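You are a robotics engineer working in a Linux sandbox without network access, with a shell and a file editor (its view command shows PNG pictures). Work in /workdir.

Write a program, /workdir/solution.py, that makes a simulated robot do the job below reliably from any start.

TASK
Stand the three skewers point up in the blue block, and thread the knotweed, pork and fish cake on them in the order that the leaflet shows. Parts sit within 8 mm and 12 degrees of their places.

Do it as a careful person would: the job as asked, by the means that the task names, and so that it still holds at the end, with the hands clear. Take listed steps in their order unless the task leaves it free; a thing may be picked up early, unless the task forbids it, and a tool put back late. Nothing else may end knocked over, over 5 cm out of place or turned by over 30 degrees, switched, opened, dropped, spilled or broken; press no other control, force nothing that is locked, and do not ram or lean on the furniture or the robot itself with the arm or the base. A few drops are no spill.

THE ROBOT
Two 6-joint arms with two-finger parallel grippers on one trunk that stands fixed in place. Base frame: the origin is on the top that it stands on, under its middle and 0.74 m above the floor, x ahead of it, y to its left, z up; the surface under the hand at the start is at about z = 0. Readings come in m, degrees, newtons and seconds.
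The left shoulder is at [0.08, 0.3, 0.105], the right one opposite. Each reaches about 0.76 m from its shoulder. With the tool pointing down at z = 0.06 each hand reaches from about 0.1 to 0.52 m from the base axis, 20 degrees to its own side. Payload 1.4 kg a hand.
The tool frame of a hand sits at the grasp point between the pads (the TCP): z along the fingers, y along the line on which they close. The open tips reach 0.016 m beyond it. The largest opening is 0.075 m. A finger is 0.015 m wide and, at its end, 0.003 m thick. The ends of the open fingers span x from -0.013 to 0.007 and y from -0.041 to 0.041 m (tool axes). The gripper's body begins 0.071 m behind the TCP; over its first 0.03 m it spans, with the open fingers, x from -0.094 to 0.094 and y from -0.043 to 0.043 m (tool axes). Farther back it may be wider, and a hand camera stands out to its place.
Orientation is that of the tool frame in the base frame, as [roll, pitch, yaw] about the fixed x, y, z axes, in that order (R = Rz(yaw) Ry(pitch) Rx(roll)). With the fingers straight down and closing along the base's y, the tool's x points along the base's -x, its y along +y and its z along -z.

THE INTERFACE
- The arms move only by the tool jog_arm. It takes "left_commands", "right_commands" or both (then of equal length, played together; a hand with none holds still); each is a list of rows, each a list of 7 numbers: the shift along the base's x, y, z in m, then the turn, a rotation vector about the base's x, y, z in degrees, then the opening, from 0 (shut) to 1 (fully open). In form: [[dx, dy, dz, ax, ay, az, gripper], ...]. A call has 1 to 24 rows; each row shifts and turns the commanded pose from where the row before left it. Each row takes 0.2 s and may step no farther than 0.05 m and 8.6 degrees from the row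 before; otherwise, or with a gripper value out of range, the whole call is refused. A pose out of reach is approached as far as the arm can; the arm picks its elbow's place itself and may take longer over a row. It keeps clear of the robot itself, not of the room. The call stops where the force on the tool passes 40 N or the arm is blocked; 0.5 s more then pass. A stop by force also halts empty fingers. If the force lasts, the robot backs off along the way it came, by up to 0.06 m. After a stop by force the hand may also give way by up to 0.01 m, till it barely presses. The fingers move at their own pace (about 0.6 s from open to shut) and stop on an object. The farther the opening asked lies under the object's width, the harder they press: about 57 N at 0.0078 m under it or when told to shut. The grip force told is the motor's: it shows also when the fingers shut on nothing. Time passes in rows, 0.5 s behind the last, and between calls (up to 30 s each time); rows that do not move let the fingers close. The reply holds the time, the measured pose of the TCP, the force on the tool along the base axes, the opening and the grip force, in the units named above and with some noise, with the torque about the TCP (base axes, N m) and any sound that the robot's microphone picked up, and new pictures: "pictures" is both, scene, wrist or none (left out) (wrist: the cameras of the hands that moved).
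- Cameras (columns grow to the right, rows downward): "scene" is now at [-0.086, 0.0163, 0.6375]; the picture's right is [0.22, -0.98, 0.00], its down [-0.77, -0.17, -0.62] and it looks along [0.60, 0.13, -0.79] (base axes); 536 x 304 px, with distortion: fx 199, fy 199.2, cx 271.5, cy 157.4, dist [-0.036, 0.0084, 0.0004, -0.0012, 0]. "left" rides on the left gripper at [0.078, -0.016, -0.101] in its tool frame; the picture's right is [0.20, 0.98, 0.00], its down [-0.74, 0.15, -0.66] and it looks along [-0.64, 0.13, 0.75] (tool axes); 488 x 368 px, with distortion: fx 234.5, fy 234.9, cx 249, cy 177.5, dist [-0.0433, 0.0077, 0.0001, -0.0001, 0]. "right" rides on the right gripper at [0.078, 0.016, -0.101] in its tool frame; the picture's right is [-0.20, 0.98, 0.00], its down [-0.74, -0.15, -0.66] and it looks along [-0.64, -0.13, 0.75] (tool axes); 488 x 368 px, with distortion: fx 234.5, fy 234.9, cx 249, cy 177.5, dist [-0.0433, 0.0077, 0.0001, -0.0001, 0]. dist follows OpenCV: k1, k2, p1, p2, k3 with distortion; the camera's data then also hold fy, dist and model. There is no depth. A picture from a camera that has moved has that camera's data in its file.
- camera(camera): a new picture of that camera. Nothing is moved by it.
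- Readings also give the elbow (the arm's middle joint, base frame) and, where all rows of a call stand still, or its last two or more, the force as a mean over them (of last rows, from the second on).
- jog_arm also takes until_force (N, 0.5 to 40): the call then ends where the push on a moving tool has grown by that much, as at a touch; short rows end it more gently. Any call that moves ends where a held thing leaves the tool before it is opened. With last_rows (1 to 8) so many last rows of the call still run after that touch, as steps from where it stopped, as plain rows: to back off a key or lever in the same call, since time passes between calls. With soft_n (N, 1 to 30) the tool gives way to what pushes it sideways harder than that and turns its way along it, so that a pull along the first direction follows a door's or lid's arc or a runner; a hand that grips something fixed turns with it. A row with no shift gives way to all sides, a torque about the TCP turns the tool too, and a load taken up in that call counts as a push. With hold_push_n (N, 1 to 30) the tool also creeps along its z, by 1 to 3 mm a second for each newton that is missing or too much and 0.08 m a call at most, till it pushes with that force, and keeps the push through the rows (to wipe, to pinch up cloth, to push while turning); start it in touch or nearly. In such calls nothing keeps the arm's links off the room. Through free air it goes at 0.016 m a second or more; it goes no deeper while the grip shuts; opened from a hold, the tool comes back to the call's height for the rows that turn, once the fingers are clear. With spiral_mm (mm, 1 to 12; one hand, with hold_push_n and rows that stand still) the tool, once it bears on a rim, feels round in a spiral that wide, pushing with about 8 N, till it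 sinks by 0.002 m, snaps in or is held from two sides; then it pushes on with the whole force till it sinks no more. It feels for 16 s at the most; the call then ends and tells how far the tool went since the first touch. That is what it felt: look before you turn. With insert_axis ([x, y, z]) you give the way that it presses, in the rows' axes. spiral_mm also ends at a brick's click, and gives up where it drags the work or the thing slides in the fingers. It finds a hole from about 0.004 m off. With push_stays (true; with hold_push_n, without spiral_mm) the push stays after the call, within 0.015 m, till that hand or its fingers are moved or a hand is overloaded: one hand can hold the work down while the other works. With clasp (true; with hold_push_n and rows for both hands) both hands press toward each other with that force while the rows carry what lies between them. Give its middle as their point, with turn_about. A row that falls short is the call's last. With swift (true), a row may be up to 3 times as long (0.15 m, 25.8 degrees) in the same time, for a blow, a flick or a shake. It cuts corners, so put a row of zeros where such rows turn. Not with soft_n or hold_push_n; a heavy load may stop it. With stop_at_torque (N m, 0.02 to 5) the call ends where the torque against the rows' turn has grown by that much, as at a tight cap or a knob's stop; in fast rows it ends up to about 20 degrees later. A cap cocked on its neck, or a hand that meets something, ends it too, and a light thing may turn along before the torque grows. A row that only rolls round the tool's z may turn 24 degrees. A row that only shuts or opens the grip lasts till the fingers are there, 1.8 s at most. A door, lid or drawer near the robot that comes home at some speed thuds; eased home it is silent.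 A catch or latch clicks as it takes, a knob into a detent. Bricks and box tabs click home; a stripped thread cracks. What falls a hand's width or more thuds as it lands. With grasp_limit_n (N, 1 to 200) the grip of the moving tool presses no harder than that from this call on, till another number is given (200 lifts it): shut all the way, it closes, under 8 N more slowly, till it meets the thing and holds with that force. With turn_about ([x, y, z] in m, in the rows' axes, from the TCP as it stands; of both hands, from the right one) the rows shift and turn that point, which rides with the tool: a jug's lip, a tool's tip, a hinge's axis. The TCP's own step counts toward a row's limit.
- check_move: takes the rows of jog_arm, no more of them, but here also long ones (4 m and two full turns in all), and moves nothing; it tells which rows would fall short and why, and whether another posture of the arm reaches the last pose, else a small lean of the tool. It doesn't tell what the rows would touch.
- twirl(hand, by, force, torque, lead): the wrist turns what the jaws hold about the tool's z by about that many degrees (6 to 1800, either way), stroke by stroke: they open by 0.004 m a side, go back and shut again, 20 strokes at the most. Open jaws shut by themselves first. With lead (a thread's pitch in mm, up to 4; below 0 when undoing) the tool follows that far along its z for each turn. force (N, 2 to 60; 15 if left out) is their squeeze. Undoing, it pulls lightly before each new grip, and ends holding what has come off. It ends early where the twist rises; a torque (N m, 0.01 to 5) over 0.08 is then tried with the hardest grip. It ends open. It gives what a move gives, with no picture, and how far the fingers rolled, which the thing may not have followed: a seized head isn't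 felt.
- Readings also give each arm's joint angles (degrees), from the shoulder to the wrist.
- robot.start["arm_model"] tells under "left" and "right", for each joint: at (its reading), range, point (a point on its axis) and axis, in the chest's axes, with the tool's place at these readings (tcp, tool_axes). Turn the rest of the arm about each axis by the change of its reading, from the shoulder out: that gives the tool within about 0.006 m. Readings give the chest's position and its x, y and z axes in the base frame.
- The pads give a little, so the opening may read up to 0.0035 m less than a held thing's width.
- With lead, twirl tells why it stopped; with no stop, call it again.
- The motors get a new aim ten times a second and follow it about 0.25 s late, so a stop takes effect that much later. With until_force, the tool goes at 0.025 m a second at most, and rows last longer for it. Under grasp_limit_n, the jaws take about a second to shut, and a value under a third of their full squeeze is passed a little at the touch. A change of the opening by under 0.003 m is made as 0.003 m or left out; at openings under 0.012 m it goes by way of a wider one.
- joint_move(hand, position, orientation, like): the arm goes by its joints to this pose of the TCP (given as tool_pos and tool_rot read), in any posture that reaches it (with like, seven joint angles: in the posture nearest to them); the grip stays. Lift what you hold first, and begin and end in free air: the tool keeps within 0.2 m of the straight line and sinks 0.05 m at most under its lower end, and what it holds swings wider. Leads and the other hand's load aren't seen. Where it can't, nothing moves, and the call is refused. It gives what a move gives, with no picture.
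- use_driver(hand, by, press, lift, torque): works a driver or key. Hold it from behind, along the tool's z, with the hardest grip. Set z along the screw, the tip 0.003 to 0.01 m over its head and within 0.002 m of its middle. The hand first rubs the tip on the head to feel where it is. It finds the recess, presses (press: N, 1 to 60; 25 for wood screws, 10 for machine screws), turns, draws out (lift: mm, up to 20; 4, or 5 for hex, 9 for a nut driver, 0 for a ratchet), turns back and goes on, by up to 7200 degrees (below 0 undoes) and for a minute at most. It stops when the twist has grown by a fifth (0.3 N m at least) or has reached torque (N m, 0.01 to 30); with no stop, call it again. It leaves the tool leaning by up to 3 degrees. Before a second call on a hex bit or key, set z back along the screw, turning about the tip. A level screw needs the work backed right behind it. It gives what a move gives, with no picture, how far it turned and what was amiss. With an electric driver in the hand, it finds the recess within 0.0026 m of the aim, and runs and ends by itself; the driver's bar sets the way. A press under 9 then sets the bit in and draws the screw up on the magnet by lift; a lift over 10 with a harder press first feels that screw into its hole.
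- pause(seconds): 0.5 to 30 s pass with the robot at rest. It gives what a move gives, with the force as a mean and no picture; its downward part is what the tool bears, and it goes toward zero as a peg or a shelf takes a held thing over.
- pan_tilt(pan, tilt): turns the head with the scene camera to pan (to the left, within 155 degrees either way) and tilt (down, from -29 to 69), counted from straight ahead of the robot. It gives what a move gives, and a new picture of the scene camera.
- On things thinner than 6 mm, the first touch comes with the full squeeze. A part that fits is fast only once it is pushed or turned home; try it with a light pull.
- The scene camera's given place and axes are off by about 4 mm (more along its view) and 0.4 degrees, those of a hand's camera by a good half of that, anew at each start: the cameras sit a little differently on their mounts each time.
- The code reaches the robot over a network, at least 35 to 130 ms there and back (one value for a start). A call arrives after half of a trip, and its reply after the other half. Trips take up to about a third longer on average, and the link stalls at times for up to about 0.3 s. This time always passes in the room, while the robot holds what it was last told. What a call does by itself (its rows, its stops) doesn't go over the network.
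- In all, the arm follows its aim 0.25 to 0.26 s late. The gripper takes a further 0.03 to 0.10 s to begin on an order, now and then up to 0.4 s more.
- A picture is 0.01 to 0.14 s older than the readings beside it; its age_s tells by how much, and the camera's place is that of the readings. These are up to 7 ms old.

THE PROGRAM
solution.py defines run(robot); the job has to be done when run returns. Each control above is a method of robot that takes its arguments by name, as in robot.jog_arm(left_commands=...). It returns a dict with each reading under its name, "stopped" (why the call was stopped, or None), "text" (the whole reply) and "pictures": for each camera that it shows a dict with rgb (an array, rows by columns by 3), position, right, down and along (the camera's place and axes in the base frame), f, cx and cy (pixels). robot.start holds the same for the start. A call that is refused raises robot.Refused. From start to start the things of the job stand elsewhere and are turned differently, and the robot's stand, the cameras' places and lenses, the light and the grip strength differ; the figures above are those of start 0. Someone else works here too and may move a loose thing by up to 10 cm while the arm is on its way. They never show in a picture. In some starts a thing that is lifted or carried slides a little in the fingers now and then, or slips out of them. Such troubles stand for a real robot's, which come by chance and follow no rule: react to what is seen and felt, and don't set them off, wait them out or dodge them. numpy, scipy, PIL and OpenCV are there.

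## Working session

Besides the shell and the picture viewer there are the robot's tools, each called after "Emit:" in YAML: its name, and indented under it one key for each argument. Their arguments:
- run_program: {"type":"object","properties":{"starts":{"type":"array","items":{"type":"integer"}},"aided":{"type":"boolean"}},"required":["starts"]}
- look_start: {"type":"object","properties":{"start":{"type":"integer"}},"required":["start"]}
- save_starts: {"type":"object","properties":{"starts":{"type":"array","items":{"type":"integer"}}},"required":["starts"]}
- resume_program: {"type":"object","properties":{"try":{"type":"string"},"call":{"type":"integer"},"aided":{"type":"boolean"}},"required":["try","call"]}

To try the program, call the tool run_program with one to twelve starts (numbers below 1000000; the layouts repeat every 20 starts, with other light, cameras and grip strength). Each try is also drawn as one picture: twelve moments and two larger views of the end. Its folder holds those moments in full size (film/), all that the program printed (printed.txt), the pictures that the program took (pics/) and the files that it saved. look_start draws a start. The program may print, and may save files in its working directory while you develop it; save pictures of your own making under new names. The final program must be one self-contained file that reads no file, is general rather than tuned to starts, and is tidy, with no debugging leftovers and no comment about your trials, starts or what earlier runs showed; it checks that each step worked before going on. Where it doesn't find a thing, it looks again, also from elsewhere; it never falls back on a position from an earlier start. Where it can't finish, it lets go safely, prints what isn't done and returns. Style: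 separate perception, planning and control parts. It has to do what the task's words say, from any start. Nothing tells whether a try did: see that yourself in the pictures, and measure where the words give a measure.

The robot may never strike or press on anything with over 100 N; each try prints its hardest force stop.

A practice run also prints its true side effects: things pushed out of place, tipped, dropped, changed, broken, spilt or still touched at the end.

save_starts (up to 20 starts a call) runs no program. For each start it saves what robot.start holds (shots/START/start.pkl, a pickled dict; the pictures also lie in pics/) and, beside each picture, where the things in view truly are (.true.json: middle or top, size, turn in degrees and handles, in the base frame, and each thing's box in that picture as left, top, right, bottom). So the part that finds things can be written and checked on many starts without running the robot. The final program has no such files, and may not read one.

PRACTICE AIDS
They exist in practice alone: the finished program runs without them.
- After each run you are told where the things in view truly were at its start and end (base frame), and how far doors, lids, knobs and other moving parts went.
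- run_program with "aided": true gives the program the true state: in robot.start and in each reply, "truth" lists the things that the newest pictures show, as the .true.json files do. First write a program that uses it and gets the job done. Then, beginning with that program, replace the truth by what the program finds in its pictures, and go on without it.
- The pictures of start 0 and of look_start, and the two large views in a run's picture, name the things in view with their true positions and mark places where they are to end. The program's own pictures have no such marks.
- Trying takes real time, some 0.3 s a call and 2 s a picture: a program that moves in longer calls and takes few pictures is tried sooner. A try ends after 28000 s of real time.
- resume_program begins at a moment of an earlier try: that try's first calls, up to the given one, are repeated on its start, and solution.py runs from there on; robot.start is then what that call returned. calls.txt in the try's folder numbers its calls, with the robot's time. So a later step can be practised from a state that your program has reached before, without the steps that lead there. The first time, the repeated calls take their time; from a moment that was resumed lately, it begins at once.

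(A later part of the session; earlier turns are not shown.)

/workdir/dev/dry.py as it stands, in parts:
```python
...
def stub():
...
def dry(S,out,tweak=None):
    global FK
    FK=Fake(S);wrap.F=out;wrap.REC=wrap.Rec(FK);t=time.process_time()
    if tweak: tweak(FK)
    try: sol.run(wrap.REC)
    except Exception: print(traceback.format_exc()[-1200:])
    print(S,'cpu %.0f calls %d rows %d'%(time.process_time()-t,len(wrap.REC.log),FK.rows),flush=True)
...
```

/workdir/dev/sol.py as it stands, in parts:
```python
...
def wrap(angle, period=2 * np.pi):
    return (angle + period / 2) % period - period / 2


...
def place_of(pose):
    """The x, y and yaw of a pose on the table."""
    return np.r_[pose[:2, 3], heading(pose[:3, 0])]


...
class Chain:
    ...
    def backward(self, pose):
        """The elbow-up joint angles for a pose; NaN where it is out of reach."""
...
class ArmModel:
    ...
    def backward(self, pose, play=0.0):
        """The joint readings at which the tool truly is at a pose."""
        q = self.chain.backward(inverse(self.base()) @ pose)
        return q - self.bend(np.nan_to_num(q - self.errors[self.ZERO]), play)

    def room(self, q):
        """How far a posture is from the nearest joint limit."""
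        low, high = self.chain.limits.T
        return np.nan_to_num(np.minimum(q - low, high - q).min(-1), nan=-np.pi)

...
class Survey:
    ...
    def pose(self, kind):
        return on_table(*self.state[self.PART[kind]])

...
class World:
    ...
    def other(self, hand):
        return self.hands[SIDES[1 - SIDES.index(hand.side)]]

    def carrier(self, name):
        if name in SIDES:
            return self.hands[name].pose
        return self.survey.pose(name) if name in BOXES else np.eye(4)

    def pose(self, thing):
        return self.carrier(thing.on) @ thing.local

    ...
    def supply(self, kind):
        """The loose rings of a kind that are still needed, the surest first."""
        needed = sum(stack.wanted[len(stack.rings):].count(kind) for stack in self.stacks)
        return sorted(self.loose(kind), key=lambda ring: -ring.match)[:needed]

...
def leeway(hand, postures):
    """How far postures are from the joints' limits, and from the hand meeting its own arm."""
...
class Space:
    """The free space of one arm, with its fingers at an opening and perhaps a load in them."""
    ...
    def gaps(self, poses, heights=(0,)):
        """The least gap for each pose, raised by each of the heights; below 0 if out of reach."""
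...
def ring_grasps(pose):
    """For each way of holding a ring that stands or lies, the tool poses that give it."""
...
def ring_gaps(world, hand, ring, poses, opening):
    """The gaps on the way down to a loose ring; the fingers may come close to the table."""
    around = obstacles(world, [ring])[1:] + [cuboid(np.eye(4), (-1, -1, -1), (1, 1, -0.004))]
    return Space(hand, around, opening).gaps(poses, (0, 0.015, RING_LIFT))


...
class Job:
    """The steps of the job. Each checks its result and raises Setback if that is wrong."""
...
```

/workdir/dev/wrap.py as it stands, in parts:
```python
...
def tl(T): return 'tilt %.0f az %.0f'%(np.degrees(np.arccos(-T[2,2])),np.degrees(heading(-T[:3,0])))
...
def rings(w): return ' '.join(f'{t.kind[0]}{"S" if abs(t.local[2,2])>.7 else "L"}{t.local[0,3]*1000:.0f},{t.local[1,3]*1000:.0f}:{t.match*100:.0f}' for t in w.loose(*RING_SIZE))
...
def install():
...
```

```bash
cd /workdir && cat dev/src/50_job.py
```

```text
class Job:
    """The steps of the job. Each checks its result and raises Setback if that is wrong."""

    ATTEMPTS = 8

    def __init__(self, robot):
        self.link = Link(robot)
        self.hands = {side: Hand(self.link, side) for side in SIDES}
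        self.world = World(self.hands)
        self.scene, self.trays_checked, self.lost_at = None, False, np.zeros(3)

    # Travelling

    def travel(self, hand, pose):
        """Takes an arm to a pose by a free route, and checks that it has got there."""
        goal = hand.model.backward(pose)
        try:
            for _ in range(2):
                route = transit_space(self.world, hand).route(hand.q, goal, hand.margin)
                stopped = hand.follow(route, 0.025)
                if stopped:
                    raise Setback(f"the {hand.side} arm has stopped: {stopped}")
                if span(hand.q, goal) < 0.015:
                    return
            raise Setback(f"the {hand.side} arm does not get to its goal")
        except Setback:
            hand.shunned.append(np.nan_to_num(goal))
            raise

    def take_post(self, hand, plan, *arguments):
        """Travels to the pose that a plan gives, and plans anew if the arm cannot get there."""
        for _ in range(2):
            with contextlib.suppress(Setback):
                return self.travel(hand, plan(self.world, hand, *arguments))
            self.check_grip(hand)
        return self.travel(hand, plan(self.world, hand, *arguments))

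    def rest(self, *hands):
        for hand in sorted(hands, key=lambda hand: -hand.pose[2, 3]):
            if not hand.resting:
                self.take_post(hand, plan_rest)
                hand.resting = True

    def advance(self, hand, poses):
        """Travels to the first of some poses, with the other arm clear of all of them."""
        other = self.world.other(hand)
        if is_in_the_way(other, hand, poses):
            self.rest(other)
        self.travel(hand, poses[0])

    # Looking

    def shoot(self, hand):
        reply = self.link.call("camera", camera=hand.side)
        return self.world.picture(hand.side, reply["pictures"][hand.side])

    def look(self, hand, touching=False):
        """A picture that has been taken into the survey. An arm that touches is bent by that."""
        picture = self.shoot(hand)
        picture.jitter = JITTER * (8 if touching else 1)
        astray = self.world.track(picture)
        self.world.survey.settle()
        if astray:
            raise Setback(f"the {astray[0]} is not where it was")
        return picture

    def aim(self, hand, plan, *arguments):
        """Takes an empty hand's camera to a viewpoint, the fingers wide out of its sight."""
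        if hand.jaws < FULL_OPENING:
            hand.set_jaws(FULL_OPENING)
        self.take_post(hand, plan, *arguments)

    def view(self, points, distance, direction, earlier=(), side=None):
        """A picture of some points, from another place than the earlier ones."""
        eye = points.mean(0) - distance * unit(direction)
        hand = self.hands[side or ("left" if eye[1] > 0 else "right")]
        self.rest(self.world.other(hand))
        self.aim(hand, plan_view, points, distance, direction, [picture.eye for picture in earlier])
        return self.look(hand)

    def view_from_both_sides(self, points, across):
        """Two pictures that look down at a slant, with and against a level direction."""
        first = self.view(points, 0.24, across - 0.7 * UP)
        return [first, self.view(points, 0.24, -across - 0.7 * UP, [first])]

    def sweep(self):
        """Pictures of the whole table, twice over, beginning where a thing was last lost."""
        spots = np.stack(grid([0.15, 0.33], np.linspace(-0.5, 0.5, 7), [0]), -1)
        spots = spots[np.argsort(length(spots - self.lost_at))]
        for direction, spot in itertools.product(((0.25, 0, -1), (-0.3, 0.5, -1)), spots):
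            with contextlib.suppress(Setback):
                yield self.view(spot + disc(0.09), 0.27, direction)

    # Taking stock

    def overview(self):
        """Finds the large things with the head's camera; tells whether a box had moved."""
        world = self.world
        for pan, tilt in ((0, 55), (20, 50), (-20, 60)):
            reply = self.link.call("pan_tilt", pan=pan, tilt=tilt)
            self.scene = world.picture("scene", reply["pictures"]["scene"])
            with contextlib.suppress(Setback):
                world.find_card(self.scene)
                moved = [world.find_box(self.scene, kind) for kind in BOXES]
                world.track(self.scene)
                return any(moved)
        raise Setback("the leaflet, the block and the holder are not all in sight")

    def calibrate(self, hand, count):
        """Looks at block and holder from postures that differ much, to learn the arm's errors."""
        self.rest(self.world.other(hand))
        used, misfits = [], 0
        while len(used) < count:
            self.aim(hand, plan_novel_view, used)
            if self.world.track(self.shoot(hand)):
                hand.shunned.append(hand.q)
                misfits += 1
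            else:
                used.append(hand.q)
            if misfits > 1:
                raise Setback("the block or the holder is not where it was")
            if len(used) > 1:
                hand.margin = MARGIN

    def read_order(self):
        world, pictures = self.world, []
        for side in SIDES[::-1] * 2:
            facing = -(world.card @ CARD_FACE)[:3, 2]
            pictures.append(self.view(drawn_rings(world.card), 0.25, facing, pictures, side))
            order = world.read_card(pictures[-1])
            if order:
                runs_left = world.carrier("block")[1, 0] > 0
                world.stacks = [Stack(wanted) for wanted in (order[::-1] if runs_left else order)]
                return
        raise Setback("the leaflet could not be read")

    def scan_trays(self):
        """Finds the trays, and the rings in and around them."""
        world = self.world
        for kind in HEAP_KINDS:
            known = [place_of(world.trays[kind])] if kind in world.trays else []
            middle = world.trays[kind][:3, 3] if known else find_heap(self.scene, kind)
            pictures = []
            for shift in (0.02, -0.02):
                pictures.append(self.view(middle + disc(0.07) + (shift, 0, 0), 0.27, (0.25, 0, -1)))
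                world.note_rings(pictures[-1])
                near = [ring.local[:3, 3] for ring in world.loose(*RING_SIZE)
                        if length(ring.local[:3, 3] - middle) < 0.13]
                middle = np.mean(near, 0) if len(near) > 2 else middle
            world.trays[kind] = find_tray(pictures, known + [(*middle[:2], np.pi / 2)])
        self.trays_checked = True

    def take_stock(self):
        """After a setback: draws the arms back and finds again what may have moved."""
        self.trays_checked = False
        for hand in self.hands.values():
            self.check_grip(hand)
        self.rest(*self.hands.values())
        if self.overview():
            for hand in self.hands.values():
                if not self.world.held(hand):
                    self.calibrate(hand, 1)

    # Taking and carrying

    def holding(self):
        return next((hand for hand in self.hands.values() if self.world.held(hand)), None)

    def strike_off(self, thing):
        """Takes a thing out of the books until it is seen again."""
        self.lost_at = self.world.pose(thing)[:3, 3]
        self.world.things.remove(thing)

    def check_grip(self, hand):
        thing = self.world.held(hand)
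        if thing and not hand.has_hold(thing.kind):
            self.strike_off(thing)

    def insist_on_grip(self, hand):
        self.check_grip(hand)
        if not self.world.held(hand):
            raise Setback("the fingers have lost their load")

    def approach(self, pick):
        """Brings the open hand over a thing and looks at it."""
        goal = self.world.pose(pick.thing) @ pick.grasp
        pick.hand.set_jaws(pick.opening)
        self.advance(pick.hand, np.array([shifted(goal, UP * pick.lift), goal]))
        return self.look(pick.hand)

    @contextlib.contextmanager
    def grasping(self, pick, goal):
        """Goes down and grips a thing; lifts it afterward."""
        hand, thing = pick.hand, pick.thing
        hand.settle(shifted(goal, UP * (pick.lift - 0.012)))
        with hand.returning_to(shifted(goal, UP * pick.lift)):
            hand.slide(goal, 0.008)
            hand.settle(goal, PAD, 0.001, 2)
            if length(apply(hand.pose, PAD) - apply(goal, PAD)) > 0.0045:
                raise Setback(f"the fingers do not get down to the {thing.kind}")
            hand.grip(thing.kind)
            if not hand.has_hold(thing.kind):
                hand.set_jaws(pick.opening)
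                self.strike_off(thing)
                raise Setback(f"the fingers have missed the {thing.kind}")
            thing.seat = seated(thing.kind, inverse(hand.pose) @ self.world.pose(thing))
            thing.on, thing.local, thing.source = hand.side, thing.seat, hand.pose
            yield
        self.insist_on_grip(hand)

    def put_back(self, hand):
        """Sets a thing down where it was taken."""
        thing = self.world.held(hand)
        above = shifted(thing.source, UP * RING_LIFT)
        self.advance(hand, np.array([above, thing.source]))
        with hand.returning_to(above):
            hand.slide(shifted(thing.source, 0.002 * UP), 0.005, until_force=8)
            hand.set_jaws(hand.opening + RING_RELEASE)
            self.strike_off(thing)

    def bring(self, hand, poses, points):
        """Carries a thing to the first of some poses, and posts the other hand to watch there."""
        self.advance(hand, poses)
        self.aim(self.world.other(hand), plan_watch, poses[1:], points)

    def look_at_work(self, hand, touching=False):
        """Sees with both cameras how a thing sits in the fingers; gives the pictures."""
        self.insist_on_grip(hand)
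        thing = self.world.held(hand)
        pictures, seat = [self.look(hand, touching), self.look(self.world.other(hand))], thing.seat
        if self.world.note_held(pictures, hand) < POOR_MATCH:
            raise Setback(f"the {thing.kind} is not to be seen in the fingers")
        if length(twist_between(seat, thing.seat)[:3]) > 10 * DEG:
            raise Setback(f"the {thing.kind} has turned in the fingers")
        return pictures

    # The skewers

    def find_skewer(self):
        """Looks for a missing skewer in the slots, and then all over the table."""
        world = self.world
        for box in filter(world.free_slots, BOXES):
            corners = np.stack(grid([-0.06, 0.06], [0], [0.04, 0.15]), -1)
            pose = world.carrier(box)
            pictures = self.view_from_both_sides(apply(pose, corners), pose[:3, 1])
            if any(world.note_planted(pictures, box, in_slot(box, slot)[0])
                   for slot in world.free_slots(box)):
                return
        for picture in self.sweep():
            skewer = world.lying_skewer(picture)
            if skewer:
                ends = apply(skewer.local, skewer.extent()[0])
                across = np.cross(skewer.local[:3, 2], UP)
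                if world.note_lying([picture, *self.view_from_both_sides(ends, across)], skewer):
                    return
        raise Setback("a skewer is missing")

    def fetch_skewer(self):
        world = self.world
        pick = plan_skewer_pick(world)
        hand, skewer, picture = pick.hand, pick.thing, self.approach(pick)
        home = upright(skewer) if skewer.on == "holder" else None
        if home is not None and world.note_standing([picture], skewer) < GOOD_MATCH:
            self.strike_off(skewer)
            raise Setback("a skewer is not where it was")
        with self.grasping(pick, world.pose(skewer) @ pick.grasp):
            if home is not None:
                self.draw_out(hand, home)
        return hand

    def draw_out(self, hand, home):
        """Rights a gripped skewer in its slot, and draws it out without the holder."""
        world, skewer = self.world, self.world.held(hand)
        righted = world.carrier("holder") @ home @ inverse(skewer.seat)
        hand.slide(shifted(righted, 0.003 * UP))
        hand.slide(shifted(righted, 0.026 * UP), 0.004)
        risen = world.holder_has_risen(self.shoot(hand), 0.022 * UP)
        world.survey.loosen("holder", [0.002, 0.002, 1.5 * DEG])
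        if risen:
            hand.slide(righted, 0.003)
            hand.set_jaws(SKEWER_OPENING)
            skewer.on, skewer.local = "holder", home
            raise Setback("the holder comes up with the skewer")

    def plant(self, hand, plan):
        """Stands the held skewer in a slot."""
        world, skewer = self.world, self.world.held(hand)
        full = BOX_SIZE[plan.box][2] - SLOT_FLOOR[plan.box]

        def mouth():
            return shifted(world.carrier(plan.box) @ plan.local, UP * full)

        def tool_at(height):
            return shifted(mouth(), UP * height) @ inverse(skewer.local)

        def foot():
            return apply(inverse(mouth()), world.pose(skewer)[:3, 3])

        def align():
            for height in (0.008, 0.004, 0.004, 0.004, 0.004):
                self.look_at_work(hand)
                if length(foot()[:2]) < 0.0007 and foot()[2] < 0.006:
                    break
                hand.settle(tool_at(height), skewer.local[:3, 3], 0.0004)

        def depth_reached():
            world.survey.loosen(plan.box, [0.0005, 0.0005, 0.3 * DEG])
            self.look_at_work(hand, touching=True)
            return -foot()[2]

        def sinks_to(depth):
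            hand.slide(shifted(hand.pose, -UP * (foot()[2] + depth)), 0.003)
            reached = depth_reached()
            if reached < 0.002 and depth < 0.01:
                hand.feel_for_hole()
                reached = depth_reached()
            return reached > depth - 0.006

        self.bring(hand, np.array([tool_at(height) for height in (0.025, 0.01, -full)]),
                   apply(mouth(), np.outer([0.002, 0.015, 0.03, 0.06], UP)))
        for _ in range(5):
            align()
            with hand.returning_to(tool_at(0.012)):
                if sinks_to(0.007) and sinks_to(0.017) and sinks_to(full + 0.002):
                    hand.set_jaws(SKEWER_OPENING)
                    self.strike_off(skewer)
                    break
        else:
            raise Setback("the skewer does not go into its slot")
        hand.slide(shifted(hand.pose, UP * (plan.local[2, 3] + OVER_POINT - hand.pose[2, 3])))
        pictures = [self.look(eye) for eye in self.hands.values()]
        if not world.note_planted(pictures, plan.box, plan.local):
            raise Setback("the skewer does not stand in its slot")

    def stand_skewer(self):
        world = self.world
        if world.lacks_skewer() and not self.holding():
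            self.find_skewer()
        if world.free_slots("block"):
            hand = self.holding() or self.fetch_skewer()
            plan = self.plan_or_put_back(hand, plan_planting, BOXES)
            self.plant(hand, plan)
            if plan.box != "block":
                raise Setback("the skewer needs another grip")

    def plan_or_put_back(self, hand, plan, *arguments):
        try:
            return plan(self.world, hand, *arguments)
        except Setback:
            self.put_back(hand)
            raise

    # The rings

    def find_ring(self, kind):
        """Makes sure that a loose ring of a kind is known, if need be by a search."""
        if not self.trays_checked:
            self.scan_trays()
        pictures = self.sweep()
        while not self.world.supply(kind):
            picture = next(pictures, None)
            if picture is None:
                raise Setback(f"a piece of {kind} is missing")
            self.world.note_rings(picture)

    def fetch_ring(self, stack, kind):
        world = self.world
        self.find_ring(kind)
        for _ in range(4):
            pick = plan_ring_pick(world, stack, kind)
            ring, planned = pick.thing, pick.thing.local
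            world.note_rings(self.approach(pick))
            if ring not in world.loose(kind):
                break
            goal = adjust_ring_pick(world, pick, planned)
            if goal is not None:
                with self.grasping(pick, goal):
                    return pick.hand
        raise Setback(f"the {kind} is not as it was")

    def holds_next_ring(self, stack):
        """Takes a close look whether a ring that was let go or lost is on its stack."""
        points = apply(self.world.pose(stack.skewer), disc(0.015) + UP * (stack.top() + 0.011))
        pictures = self.view_from_both_sides(points, self.world.carrier("block")[:3, 1])
        stack.unsure = False
        return self.world.note_threaded(pictures, stack, 0.4)

    def thread_ring(self, stack):
        world, kind = self.world, stack.wanted[len(stack.rings)]
        if stack.unsure and not self.holding() and self.holds_next_ring(stack):
            return
        hand = self.holding() or self.fetch_ring(stack, kind)
        ring, radius = world.held(hand), RING_SIZE[kind][0]
        way = self.plan_or_put_back(hand, plan_held_threading, stack)

        def tool_at(local, above=0.0):
            held = frame(ring.seat[:3, :3], ring.local[:3, 3])
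            return shifted(world.pose(stack.skewer) @ local @ inverse(held), UP * above)

        def middle():
            return apply(inverse(world.pose(stack.skewer)), world.pose(ring)[:3, 3])

        points = np.vstack([way.over[:3, 3] + disc(radius)[::2] - 0.008 * UP,
                            np.outer(SKEWER_LENGTH - np.array([0, 0.005, 0.015, 0.025]), UP)])
        stack.unsure = True
        self.bring(hand, np.array([tool_at(way.over, 0.012), tool_at(way.over), tool_at(way.down)]),
                   apply(world.pose(stack.skewer), points))
        hand.slide(tool_at(way.over))
        for allowed in (0.0013, 0.0013, 0.0015, 0.0018, 0.0022, 0.0025):
            if world.note_standing(self.look_at_work(hand), stack.skewer) < POOR_MATCH:
                raise Setback("the skewer is not to be seen")
            if length(middle()[:2]) < allowed:
                break
            hand.settle(tool_at(way.over), ring.local[:3, 3])
        else:
            raise Setback(f"the {kind} does not come to rest over the point")
        with hand.returning_to(tool_at(way.over, 0.012)):
            hand.slide(tool_at(way.down), 0.004)
            self.look_at_work(hand)
            if length(middle()[:2]) > 0.007 or middle()[2] > SKEWER_LENGTH - 0.005:
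                raise Setback(f"the {kind} has missed the point")
            hand.set_jaws(2 * radius + RING_RELEASE)
            self.strike_off(ring)
        pictures = [self.look(eye) for eye in self.hands.values()]
        if not world.note_threaded(pictures, stack, 0.4) and not self.holds_next_ring(stack):
            raise Setback(f"the {kind} is not on its stack")

    # The whole job

    def attempt(self, step, *arguments):
        """Tries a step until it works, each time with other postures than those that failed."""
        for hand in self.hands.values():
            hand.shunned.clear()
        for attempt in range(self.ATTEMPTS):
            try:
                if attempt:
                    self.take_stock()
                return step(*arguments)
            except Setback as setback:
                print(f"Setback: {setback}.")
                for hand in self.hands.values():
                    hand.shunned += [] if hand.resting else [hand.q]
        raise Setback("a step has failed too often")

    def carry_out(self):
        world, hands = self.world, self.hands.values()
        self.overview()
        world.things = [Thing("skewer", "holder", in_slot("holder", i)[0]) for i in range(SKEWERS)]
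        self.attempt(self.take_stock)
        for hand in hands:
            self.attempt(self.calibrate, hand, 6)
        self.attempt(self.read_order)
        self.attempt(self.scan_trays)
        while world.free_slots("block"):
            self.attempt(self.stand_skewer)
        for _, stack in itertools.product(range(LAYERS), world.stacks):
            self.attempt(self.thread_ring, stack)
        self.attempt(self.rest, *hands)

    def give_up(self):
        """Sets down what is held, draws back and tells what is left to do."""
        world, hand = self.world, self.holding()
        with contextlib.suppress(Setback):
            if hand and world.held(hand).kind == "skewer":
                self.plant(hand, plan_planting(world, hand, ["holder"]))
        with contextlib.suppress(Setback):
            if self.holding():
                self.put_back(hand)
        with contextlib.suppress(Setback):
            if world.things:
                self.rest(*self.hands.values())
        missing = [kind for stack in world.stacks for kind in stack.wanted[len(stack.rings):]]
        print(f"Not done: {len(world.free_slots('block'))} skewers are not in the block; not threaded:",
              ", ".join(missing) if world.stacks else "all")


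def run(robot):
    job = Job(robot)
    try:
        job.carry_out()
        print("Done.")
    except Setback as setback:
        print(f"Giving up: {setback}.")
        job.give_up()
```

```bash
cd /workdir && cat dev/wrap.py dev/dry.py dev/replay.py dev/ed.py dev/build.py; cat solution.py; ps aux | grep python | head
```

```text
"""Development wrapper: logs calls, fits and steps."""
import sys,pickle,time,traceback,os,gzip
sys.path.insert(0,'/workdir/dev')
import sol
from sol import *
np.set_printoptions(precision=1,suppress=True,linewidth=200)
class Rec:
    def __init__(s,robot): s.robot=robot;s.start=robot.start;s.Refused=robot.Refused;s.log=[];s.t=0
    def __getattr__(s,n):
        def f(**a):
            t=time.time();r=getattr(s.robot,n)(**a);s.t+=time.time()-t;s.log.append((n,a,r))
            if r.get('stopped'): note('STOP',r['stopped'])
            for l in r.get('text','').split('\n'):
                if 'out of reach' in l or 'sound' in l or 'heard' in l: note('TEXT',l[:200])
            return r
        return f
F=None;REC=None;JOB=None;FITS=[]
def note(*a):
    print(f'[{len(REC.log)}]',*a,file=F,flush=True)
def mm(T): return np.r_[T[:3,3]*1000]
def hook(cls,name,after=None,before=None):
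    old=getattr(cls,name,None)
    if old is None: return
    def f(*a,**k):
        if before: before(*a,**k)
        r=old(*a,**k)
        if after: after(r,*a,**k)
        return r
    setattr(cls,name,f)
def keep(tag,pics,solid,pose,m):
    FITS.append((len(REC.log),tag,[(p.camera,np.clip(p.rgb,0,255).astype(np.uint8),p.pose,p.focus,p.centre,p.cover.astype(np.float16)) for p in pics],solid,pose,m))
def tl(T): return 'tilt %.0f az %.0f'%(np.degrees(np.arccos(-T[2,2])),np.degrees(heading(-T[:3,0])))
def held_after(m,w,pics,hand):
    t=w.held(hand);P=w.pose(t);B=inverse(w.carrier('block'))@P;keep('held',pics,t.kind,P,m)
    note('  held',t.kind,'m %.2f'%m,'tool',mm(t.local),'ang %.1f'%np.degrees(np.arctan2(t.local[0,2],-t.local[2,2])),'block',mm(B),'lean',np.degrees(B[:2,2]),'spin %.1f'%np.degrees(wrap(heading(B[:3,0]),np.pi)) if t.kind=='skewer' else '','F',hand.read('wrist_force'),'op',hand.opening,hand.read('grasp_force'))
def standing_after(m,w,pics,sk):
    keep('stand',pics,'skewer',w.pose(sk),m);note('  stand m %.2f'%m,'tip',apply(sk.local,[0,0,.15])*1000)
def rings(w): return ' '.join(f'{t.kind[0]}{"S" if abs(t.local[2,2])>.7 else "L"}{t.local[0,3]*1000:.0f},{t.local[1,3]*1000:.0f}:{t.match*100:.0f}' for t in w.loose(*RING_SIZE))
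LAST=[None]
def install():
    hook(World,'note_held',held_after);hook(World,'note_standing',standing_after)
    of=sol.fit
    def fit(*a,**k):
        LAST[0]=of(*a,**k);return LAST[0]
    sol.fit=fit
    hook(World,'note_threaded',lambda r,w,pics,st,least:(keep('stack',pics,st.wanted[len(st.rings)-bool(r)],*LAST[0]),note('  stack',r,'m %.2f'%LAST[0][1],mm(inverse(w.carrier('block'))@LAST[0][0]))))
    hook(World,'note_lying',lambda r,w,pics,sk:(keep('lying',pics,'skewer',sk.local,LAST[0][1]),note('  lying',r,mm(sk.local),sk.local[:3,2]*100)))
    hook(World,'holder_has_risen',lambda r,w,p,x:note('  risen',r,'m %.2f'%LAST[0][1]))
    hook(Job,'scan_trays',lambda r,j:note('  rings',rings(j.world)))
    hook(Job,'find_skewer',before=lambda j:note('FIND SKEWER'))
    hook(Job,'put_back',before=lambda j,h:note('PUT BACK'))
    hook(Job,'holds_next_ring',before=lambda j,h:note('INSPECT'))
    hook(World,'read_card',lambda r,w,p:note('card',r and [''.join(k[0] for k in s) for s in r]))
    hook(Survey,'add',lambda r,s,p,h:r and note('  astray',p.camera,r))
    hook(Job,'approach',before=lambda j,p:note('PICK',p.hand.side,p.thing.kind,mm(j.world.pose(p.thing)),tl(j.world.pose(p.thing)@p.grasp),'rating %.4f'%p.rating,'open',round(p.opening,3),'m %.2f'%p.thing.match))
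    hook(Hand,'grip',lambda r,h,k:note('  grasped',h.opening,h.read('grasp_force')))
    hook(Job,'bring',lambda r,j,h,poses,pts:note('  watcher',mm(j.world.other(h).pose),tl(j.world.other(h).pose),'dist %.0f'%(1000*length(apply(j.world.other(h).pose,j.world.other(h).lens[:3,3])-pts.mean(0))),'worker',tl(poses[0]),'down to %.0f'%(poses[-1][2,3]*1000)))
    hook(Job,'take_stock',before=lambda j:note('TAKE STOCK'))
    hook(Hand,'feel_for_hole',before=lambda h:note('  SPIRAL'))
    hook(Job,'__init__',lambda r,j,robot:globals().update(JOB=j))
    def pr(*a): note('PRINT',*a);print(f'[{len(REC.log)}]',*a)
    sol.print=pr
def run(robot):
    global F,REC
    F=open('notes.txt','w');REC=Rec(robot);install();t=time.time();c=time.process_time()
    try: sol.run(REC)
    except Exception: traceback.print_exc(file=F);print(traceback.format_exc()[-700:])
    finally:
        print('wall %.0f sim %.0f cpu %.0f calls %d pics %d'%(time.time()-t,REC.t,time.process_time()-c,len(REC.log),sum(len(r.get('pictures',())) for _,_,r in REC.log)))
        pickle.dump((REC.start,REC.log),open('log.pkl','wb'));pickle.dump(FITS,open('fits.pkl','wb'));F.close()
"""Kinematic dry run of the planning on saved starts: perception is stubbed with the truth."""
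import sys,os,pickle,json,time,traceback
os.environ['OPENBLAS_NUM_THREADS']='1'
sys.path.insert(0,'/workdir/dev')
import wrap,sol
from sol import *
import wrap
class Fake:
    class Refused(Exception): pass
    def __init__(s,S):
        s.start=pickle.load(open(f'/workdir/shots/{S}/start.pkl','rb'));s.r=dict(s.start)
        s.truth={}
        for c in ('scene','left','right'):
            for t in json.load(open(f'/workdir/shots/{S}/pics/000_{c}.true.json'))['things']: s.truth[t['name'],tuple(t['centre'])]=t
        for n,c in {17:[('knotweed ring',(.175,.381,.013))],4:[('pork roll',(.228,-.402,.012))]}.get(S,[]): s.truth[n,c]=dict(name=n,centre=c,yaw=0,tilt=0)
        s.ch={k:Chain(s.start['arm_model'][k],s.start['chest position']) for k in SIDES};s.rows=0
        s.lens={k:inverse(s.tool(k))@Picture(k,s.start['pictures'][k]).given for k in SIDES}
    def tool(s,k): return frame(Rotation.from_euler('xyz',s.r[k+'_tool_rot'],degrees=True).as_matrix(),s.r[k+'_tool_pos'])
    def jog_arm(s,**a):
        k=next(k for k in SIDES if k+'_commands' in a);T=s.tool(k)
        for row in a[k+'_commands']:
            assert length(np.array(row[:3]))<.05 and length(np.array(row[3:6]))<8.6,row
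            T=nudged(T,np.r_[np.radians(row[3:6]),row[:3]]);s.rows+=1
        q=s.ch[k].backward(T);o=row[6]*.075
        if not np.isfinite(q).all(): return dict(s.r,stopped=None,text='out of reach')
        s.r.update({k+'_tool_pos':T[:3,3],k+'_tool_rot':Rotation.from_matrix(T[:3,:3]).as_euler('xyz',degrees=True),k+'_joint angles':np.insert(np.degrees(q),2,0),k+'_opening':max(o,.0025),k+'_grasp_force':4*(o<.023)})
        return dict(s.r,stopped=None,text='')
    def camera(s,camera):
        P=s.tool(camera)@s.lens[camera];d=dict(s.start['pictures'][camera],position=P[:3,3],right=P[:3,0],down=P[:3,1],along=P[:3,2])
        return dict(pictures={camera:d},stopped=None,text='')
    def pan_tilt(s,**a): return dict(pictures=s.start['pictures'],stopped=None,text='')
FK=None
def stub():
    ot=World.track;oo=Job.overview
    def overview(j):
        if j.world.card is None: oo(j)
        return False
    Job.overview=overview
    World.track=lambda w,p:ot(w,p) if p.camera=='scene' else []
    sol.fit=lambda pics,solid,pose,*a:(pose,.8)
    World.holder_has_risen=lambda *a:False
    World.read_card=lambda w,p:[['pork','knotweed']*2,['knotweed','fish cake','knotweed','pork'],['fish cake','knotweed']*2]
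    def note_rings(w,p):
        if not hasattr(w,'got'):
            w.got=1
            for t in FK.truth.values():
                k=next((k for k in RING_SIZE if t['name'].startswith(k) and 'tray' not in t['name']),None)
                if k:
                    y=np.radians(t['yaw'])
                    w.things.append(Thing(k,'table',frame(origin=t['centre']) if t['tilt']<45 else along([np.cos(y),np.sin(y),0],t['centre']),.7))
            for k,n in (('knotweed',6),('pork',3),('fish cake',3)):
                while len(w.loose(k))<n:
                    P=np.array([r.local[:3,3] for r in w.loose(*RING_SIZE)]);m=np.mean([r.local[:3,3] for r in w.loose(k)],0)
                    c=m+np.stack(grid(np.arange(-.04,.041,.01),np.arange(-.05,.051,.01),[0]),-1);c=c[length(c[:,None]-P).min(1).argmax()]
                    w.things.append(Thing(k,'table',frame(origin=[*c[:2],.012]),.7))
    World.note_rings=note_rings
    def ft(pics,g):
        for t in FK.truth.values():
            if 'tray' in t['name'] and length(np.subtract(t['centre'][:2],g[-1][:2]))<.1: return on_table(*t['centre'][:2],np.radians(t['yaw']))
        return on_table(*g[-1])
    sol.find_tray=ft
def dry(S,out,tweak=None):
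    global FK
    FK=Fake(S);wrap.F=out;wrap.REC=wrap.Rec(FK);t=time.process_time()
    if tweak: tweak(FK)
    try: sol.run(wrap.REC)
    except Exception: print(traceback.format_exc()[-1200:])
    print(S,'cpu %.0f calls %d rows %d'%(time.process_time()-t,len(wrap.REC.log),FK.rows),flush=True)
if __name__=='__main__':
    Job.ATTEMPTS=3;stub();wrap.install();wrap.keep=lambda *a:0
    for S in map(int,sys.argv[1:]): dry(S,open(f'/workdir/tmp/dry{S}.txt','w'))
"""Replays a run's log through the current code (as far as the calls agree)."""
import sys,pickle,glob,os,time
os.environ['OPENBLAS_NUM_THREADS']='1'
sys.path.insert(0,'/workdir/dev')
import numpy as np
class End(BaseException): pass
class Fake:
    class Refused(Exception): pass
    def __init__(s,run,upto=None,strict=False):
        d=glob.glob(f'/workdir/runs/{run}*')[0];s.start,s.log=pickle.load(open(d+'/log.pkl','rb'));s.i=0;s.upto=upto or len(s.log);s.dir=d
    def __getattr__(s,n):
        def f(**a):
            if s.i>=s.upto: raise End('end')
            m,b,r=s.log[s.i]
            if m!=n or set(a)!=set(b) or (n=='camera' and a!=b): raise End(f'diverged at {s.i+1}: {n} {list(a)} vs {m} {list(b)}')
            s.i+=1;return r
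        return f
def replay(run,upto=None,quiet=False,setup=None):
    import wrap,sol
    fk=Fake(run,upto);wrap.F=open(os.devnull,'w') if quiet else sys.stdout;wrap.REC=wrap.Rec(fk)
    if not getattr(wrap,'done',0): wrap.install();wrap.done=1;sol.print=lambda *a:wrap.note('PRINT',*a)
    if setup: setup(wrap,sol)
    try: sol.run(wrap.REC)
    except End as e: print(e)
    except Exception:
        import traceback;print(traceback.format_exc()[-900:])
    return wrap.JOB,fk
if __name__=='__main__':
    replay(sys.argv[1],int(sys.argv[2]) if len(sys.argv)>2 else None)
import glob
def sub(old,new,cnt=1):
    hits=[f for f in sorted(glob.glob('/workdir/dev/src/*.py')) if old in open(f).read()]
    assert len(hits)==1 and (open(hits[0]).read().count(old)==cnt),(hits,old[:70])
    s=open(hits[0]).read();open(hits[0],'w').write(s.replace(old,new))
def fn(name,new,cls=None):
    """replace a function or method by name"""
    import ast
    for f in sorted(glob.glob('/workdir/dev/src/*.py')):
        s=open(f).read();t=ast.parse(s)
        body=t.body if cls is None else next((n.body for n in t.body if isinstance(n,ast.ClassDef) and n.name==cls),[])
        for n in body:
            if isinstance(n,(ast.FunctionDef,ast.ClassDef)) and n.name==name:
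                L=s.split('\n');a=min([n.lineno]+[d.lineno for d in n.decorator_list])-1;b=n.end_lineno
                if not new:
                    while b<len(L)-1 and not L[b].strip(): b+=1
                L[a:b]=new.strip('\n').split('\n') if new else []
                open(f,'w').write('\n'.join(L));return
    raise KeyError(name)
import glob,sys
s='\n\n'.join(open(f).read().rstrip('\n')+'\n' for f in sorted(glob.glob('/workdir/dev/src/*.py')))
open('/workdir/dev/sol.py','w').write(s)
if len(sys.argv)>1: open('/workdir/solution.py','w').write(s)
import sys
sys.path.insert(0,'/workdir/dev')
from wrap import run
agent     3983  0.0  0.0   7696  3248 ?        S    13:46   0:00 timeout 570 python3 dev/dry.py 0 1 2 3 4 5 6 7 8 9
agent     4123  0.0  0.0   4320  2688 ?        S    13:53   0:00 grep python
```

```bash
cd /workdir && sleep 45; tail -4 tmp/dryA.txt; cat /tmp/d4.py; tail -12 tmp/dry15.txt; tail -25 tmp/dry17.txt
```

```text
[411] Done.
7 cpu 41 calls 411 rows 2334
[414] Done.
8 cpu 44 calls 414 rows 2337
import sys; sys.path.insert(0,'/workdir/dev')
import dry,sol
from dry import *
Job.ATTEMPTS=1;stub();wrap.install();wrap.keep=lambda *a:0
for S,kind in ((2,'knotweed'),(4,'pork'),(17,'knotweed')):
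    dry(S,open('/dev/null','w'))
    w=wrap.JOB.world;st=min(w.stacks,key=lambda s:len(s.rings));print(wrap.rings(w),'stack at',w.pose(st.skewer)[:2,3]*1000,{k:(place_of(t)*[1000,1000,57.3]).round() for k,t in w.trays.items()})
    for r in w.supply(kind):
        print(r.local[:3,3]*1000,'axis',np.degrees(heading(r.local[:3,2])))
        for h in w.hands.values():
            for tilt,P in ring_grasps(r.local):
                g=ring_gaps(w,h,r,P,2*RING_SIZE[kind][0]+.007)
                if g.max()>-.9: print('  ',h.side,tilt,'gap %.1f'%(g.max()*1000),'thread %.3f'%plan_threading(w,h,st,kind,inverse(r.local)@P[g.argmax()]).rating)
[143]   held skewer m 0.80 tool [ 25.4   0.  106.3] ang -15.0 block [-62.1   0.1   7. ] lean [ 0. -0.] spin -0.0 F [1.0, 1.1, -0.4] op 0.0025 4
[148]   stand m 0.80 tip [-62.  -0. 159.]
[148] PICK right pork [228. -98.  12.] tilt 30 az 132 rating 0.0176 open 0.039 m 0.70
[155]   grasped 0.022 4
[158] PRINT Setback: there is no free place for the left hand.
[158] TAKE STOCK
[162] PRINT Setback: there is no free place for the left hand.
[162] TAKE STOCK
[166] PRINT Setback: there is no free place for the left hand.
[166] PRINT Giving up: a step has failed too often.
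[166] PUT BACK
[171] PRINT Not done: 0 skewers are not in the block; not threaded: pork, knotweed, pork, knotweed, knotweed, fish cake, knotweed, pork, fish cake, knotweed, fish cake, knotweed
[344]   held fish cake m 0.80 tool [-1.   0.  11.5] ang -30.0 block [62. -0. 99.] lean [-0.  0.]  F [-0.1, -0.7, 0.6] op 0.0207 4
[348]   stack True m 0.80 [62. -0. 97.]
[348] PICK left knotweed [199. 286.  10.] tilt 10 az -54 rating 0.0074 open 0.03 m 0.70
[355]   grasped 0.0163 4
[360]   watcher [234.5  47.6 274.8] tilt 58 az 178 dist 223 worker tilt 80 az -95 down to 120
[363]   held knotweed m 0.80 tool [-3.3  0.  10. ] ang 100.0 block [-62.  -0. 181.] lean [ 0. -0.]  F [0.1, -0.5, 0.1] op 0.0163 4
[363]   stand m 0.80 tip [-62.  -0. 159.]
[366]   held knotweed m 0.80 tool [-3.3  0.  10. ] ang 100.0 block [-62.  -0. 122.] lean [ 0. -0.]  F [0.1, -0.5, 0.1] op 0.0163 4
[370]   stack True m 0.80 [-62.  -0. 120.]
[370] PICK right pork [ 200. -308.   12.] tilt 30 az -90 rating 0.0167 open 0.039 m 0.70
[377]   grasped 0.022 4
[383]   watcher [170.9 147.9 164.5] tilt 35 az 3 dist 229 worker tilt 30 az 65 down to 132
[386]   held pork m 0.80 tool [-1.  -0.  11.5] ang -30.0 block [  0.  -0. 180.] lean [-0.  0.]  F [-0.1, -0.7, 0.6] op 0.022 4
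[386]   stand m 0.80 tip [  0.   0. 159.]
[389]   held pork m 0.80 tool [-1.   0.  11.5] ang -30.0 block [  0.  -0. 123.] lean [-0.  0.]  F [-0.1, -0.7, 0.6] op 0.022 4
[393]   stack True m 0.80 [  0.   0. 121.]
[393] PRINT Setback: no knotweed can be taken for its skewer.
[393] TAKE STOCK
[405]   rings kS174,329:70
[405] PRINT Setback: no knotweed can be taken for its skewer.
[405] TAKE STOCK
[415]   rings kS174,329:70
[415] PRINT Setback: no knotweed can be taken for its skewer.
[415] PRINT Giving up: a step has failed too often.
[416] PRINT Not done: 0 skewers are not in the block; not threaded: knotweed
```

```bash
cd /workdir && cat > /tmp/d5.py <<'E'
import sys; sys.path.insert(0,'/workdir/dev')
import dry,sol
from dry import *
Job.ATTEMPTS=1;stub();wrap.install();wrap.keep=lambda *a:0
S=17
dry(S,open('/dev/null','w'))
w=wrap.JOB.world;st=min(w.stacks,key=lambda s:len(s.rings));print(wrap.rings(w),{k:(place_of(t)*[1000,1000,57.3]).round() for k,t in w.trays.items()})
print([ (t['name'],t['centre'],t['yaw']) for t in dry.__globals__['FK'].truth.values() if 'knot' in t['name'] or 'tray' in t['name']])
h=w.hands['left']
for r in w.supply('knotweed'):
    for tilt,P in ring_grasps(r.local):
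        q=h.model.backward(P);lw=leeway(h,q);g=ring_gaps(w,h,r,P,.025)
        i=lw.argmax();print(tilt,'best leeway %.3f az %d room %.1f'%(lw[i],i*6,np.degrees(h.model.room(q[i]))),np.degrees(q[i]),'gap max %.3f'%g.max(), 'n lw>0',(lw>0).sum())
print(np.degrees(h.model.chain.limits))
E
python3 /tmp/d5.py; ls shots/17/pics
```

```text
[393] Setback: no knotweed can be taken for its skewer.
[393] Giving up: a step has failed too often.
[395] Not done: 0 skewers are not in the block; not threaded: knotweed
17 cpu 40 calls 395 rows 2374
kS174,329:70 {'knotweed': array([210., 333.,  90.]), 'pork': array([ 228., -238.,  -88.])}
[('knotweed ring', [0.174, 0.329, 0.013], -91.0), ('knotweed ring', [0.199, 0.286, 0.01], 126.0), ('knotweed ring', [0.239, 0.38, 0.013], -91.0), ('knotweed ring', [0.22, 0.32, 0.01], 21.0), ('knotweed ring', [0.255, 0.305, 0.01], -116.0), ('pork roll tray', [0.228, -0.238, 0.009], -88.0), ('knotweed ring', (0.175, 0.381, 0.013), 0)]
-10 best leeway 0.037 az 60 room 28.1 [-31.1 -13.8 142.4  59.9  85.1  28.5] gap max 0.012 n lw>0 10
0 best leeway 0.024 az 54 room 28.7 [-24.2 -24.1 146.3  57.4  90.   29.8] gap max 0.013 n lw>0 5
10 best leeway 0.003 az 48 room 24.4 [-16.8 -35.1 150.6  55.5  95.2  30.8] gap max 0.012 n lw>0 1
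20 best leeway -0.009 az 48 room 20.3 [ -7.6 -46.1 154.7  55.5 102.9  38.7] gap max -1.000 n lw>0 0
30 best leeway -0.021 az 42 room 16.2 [  4.2 -57.8 158.8  56.8 111.4  42.1] gap max -1.000 n lw>0 0
[[-148.  173.]
 [ -88.  118.]
 [   2.  175.]
 [ -88.   88.]
 [   2.  178.]
 [-118.  118.]]
000_left.json
000_left.png
000_left.true.json
000_right.json
000_right.png
000_right.true.json
000_scene.json
000_scene.png
000_scene.true.json
```

View /workdir/shots/17/pics/000_scene.png

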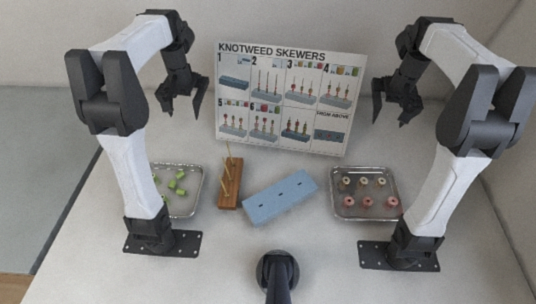

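```bash
cd /workdir && cat > /tmp/d6.py <<'E'
import sys; sys.path.insert(0,'/workdir/dev')
import dry,sol
from dry import *
Job.ATTEMPTS=1;stub();wrap.install();wrap.keep=lambda *a:0
ob=Space.best_free
def bf(s,poses,rating,margin):
    try: return ob(s,poses,rating,margin)
    except Setback:
        g=s.gaps(poses);print('n',len(poses),'best gaps',np.sort(g)[-5:]*1000)
        w=wrap.JOB.world;o=w.other(s.hand);print('worker',o.pose[:3,3],wrap.tl(o.pose),np.degrees(o.q))
        for i,t in enumerate(s.obstacles):
            gg=Space(s.hand,[t],.075).gaps(poses[:1500]);f=(gg<.025).mean()
            if f>.15: print(i,len(s.obstacles),t.pose[:3,3]*1000,t.half*1000,t.rounding,'blocks %.2f'%f)
        raise
Space.best_free=bf
dry(15,open('/dev/null','w'))
w=wrap.JOB.world;print([w.pose(s.skewer)[:2,3]*1000 for s in w.stacks],place_of(w.card),place_of(w.carrier('holder')))
E
python3 /tmp/d6.py 2>&1 | head -40
```

```text
n 126 best gaps [-8.7 -8.6 -8.5 -8.1 -6.7]
worker [0.2 0.1 0.2] tilt 30 az 91 [ 76.7  23.3  60.2  66.3  82.8 -12.5]
30 51 [151.2 147.  210.3] [24. 23. 19.] 0.0 blocks 0.89
31 51 [151.3 138.5 285. ] [54. 50. 50.] 0.0 blocks 1.00
32 51 [153.2  34.4 268.3] [52.5 40.  22.5] 0.0 blocks 0.56
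33 51 [152.1  94.3 357.6] [ 0.  0. 55.] 0.04 blocks 0.87
35 51 [114.4 -71.1 415.5] [  0.    0.  169.1] 0.05 blocks 0.34
36 51 [152.   87.8 409.4] [ 0.   0.  81.9] 0.05 blocks 0.85
37 51 [151.2 147.  198.2] [24. 33. 19.] 0.0 blocks 0.85
38 51 [151.3 138.5 273. ] [54. 50. 50.] 0.0 blocks 1.00
39 51 [153.2  34.4 256.2] [52.5 40.  22.5] 0.0 blocks 0.55
40 51 [152.1  94.3 345.6] [ 0.  0. 55.] 0.04 blocks 0.90
42 51 [114.2 -71.8 410.9] [  0.    0.  169.1] 0.05 blocks 0.39
43 51 [152.   87.8 397.3] [ 0.   0.  81.9] 0.05 blocks 0.87
45 51 [151.3 138.5 172.7] [54. 50. 50.] 0.0 blocks 0.96
47 51 [152.1  94.3 245.3] [ 0.  0. 55.] 0.04 blocks 0.88
49 51 [115.9 -64.8 363.2] [  0.    0.  169.1] 0.05 blocks 0.70
50 51 [152.   87.8 297.1] [ 0.   0.  81.9] 0.05 blocks 0.98
n 126 best gaps [-8.7 -8.6 -8.5 -8.1 -6.7]
worker [0.2 0.1 0.2] tilt 30 az 91 [ 76.7  23.3  60.2  66.3  82.8 -12.5]
30 51 [151.2 147.  210.3] [24. 23. 19.] 0.0 blocks 0.89
31 51 [151.3 138.5 285. ] [54. 50. 50.] 0.0 blocks 1.00
32 51 [153.2  34.4 268.3] [52.5 40.  22.5] 0.0 blocks 0.56
33 51 [152.1  94.3 357.6] [ 0.  0. 55.] 0.04 blocks 0.87
35 51 [114.4 -71.1 415.5] [  0.    0.  169.1] 0.05 blocks 0.34
36 51 [152.   87.8 409.4] [ 0.   0.  81.9] 0.05 blocks 0.85
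37 51 [151.2 147.  198.2] [24. 33. 19.] 0.0 blocks 0.85
38 51 [151.3 138.5 273. ] [54. 50. 50.] 0.0 blocks 1.00
39 51 [153.2  34.4 256.2] [52.5 40.  22.5] 0.0 blocks 0.55
40 51 [152.1  94.3 345.6] [ 0.  0. 55.] 0.04 blocks 0.90
42 51 [114.2 -71.8 410.9] [  0.    0.  169.1] 0.05 blocks 0.39
43 51 [152.   87.8 397.3] [ 0.   0.  81.9] 0.05 blocks 0.87
45 51 [151.3 138.5 172.7] [54. 50. 50.] 0.0 blocks 0.96
47 51 [152.1  94.3 245.3] [ 0.  0. 55.] 0.04 blocks 0.88
49 51 [115.9 -64.8 363.2] [  0.    0.  169.1] 0.05 blocks 0.70
50 51 [152.   87.8 297.1] [ 0.   0.  81.9] 0.05 blocks 0.98
n 126 best gaps [-8.7 -8.6 -8.5 -8.1 -6.7]
worker [0.2 0.1 0.2] tilt 30 az 91 [ 76.7  23.3  60.2  66.3  82.8 -12.5]
30 51 [151.2 147.  210.3] [24. 23. 19.] 0.0 blocks 0.89
31 51 [151.3 138.5 285. ] [54. 50. 50.] 0.0 blocks 1.00
```

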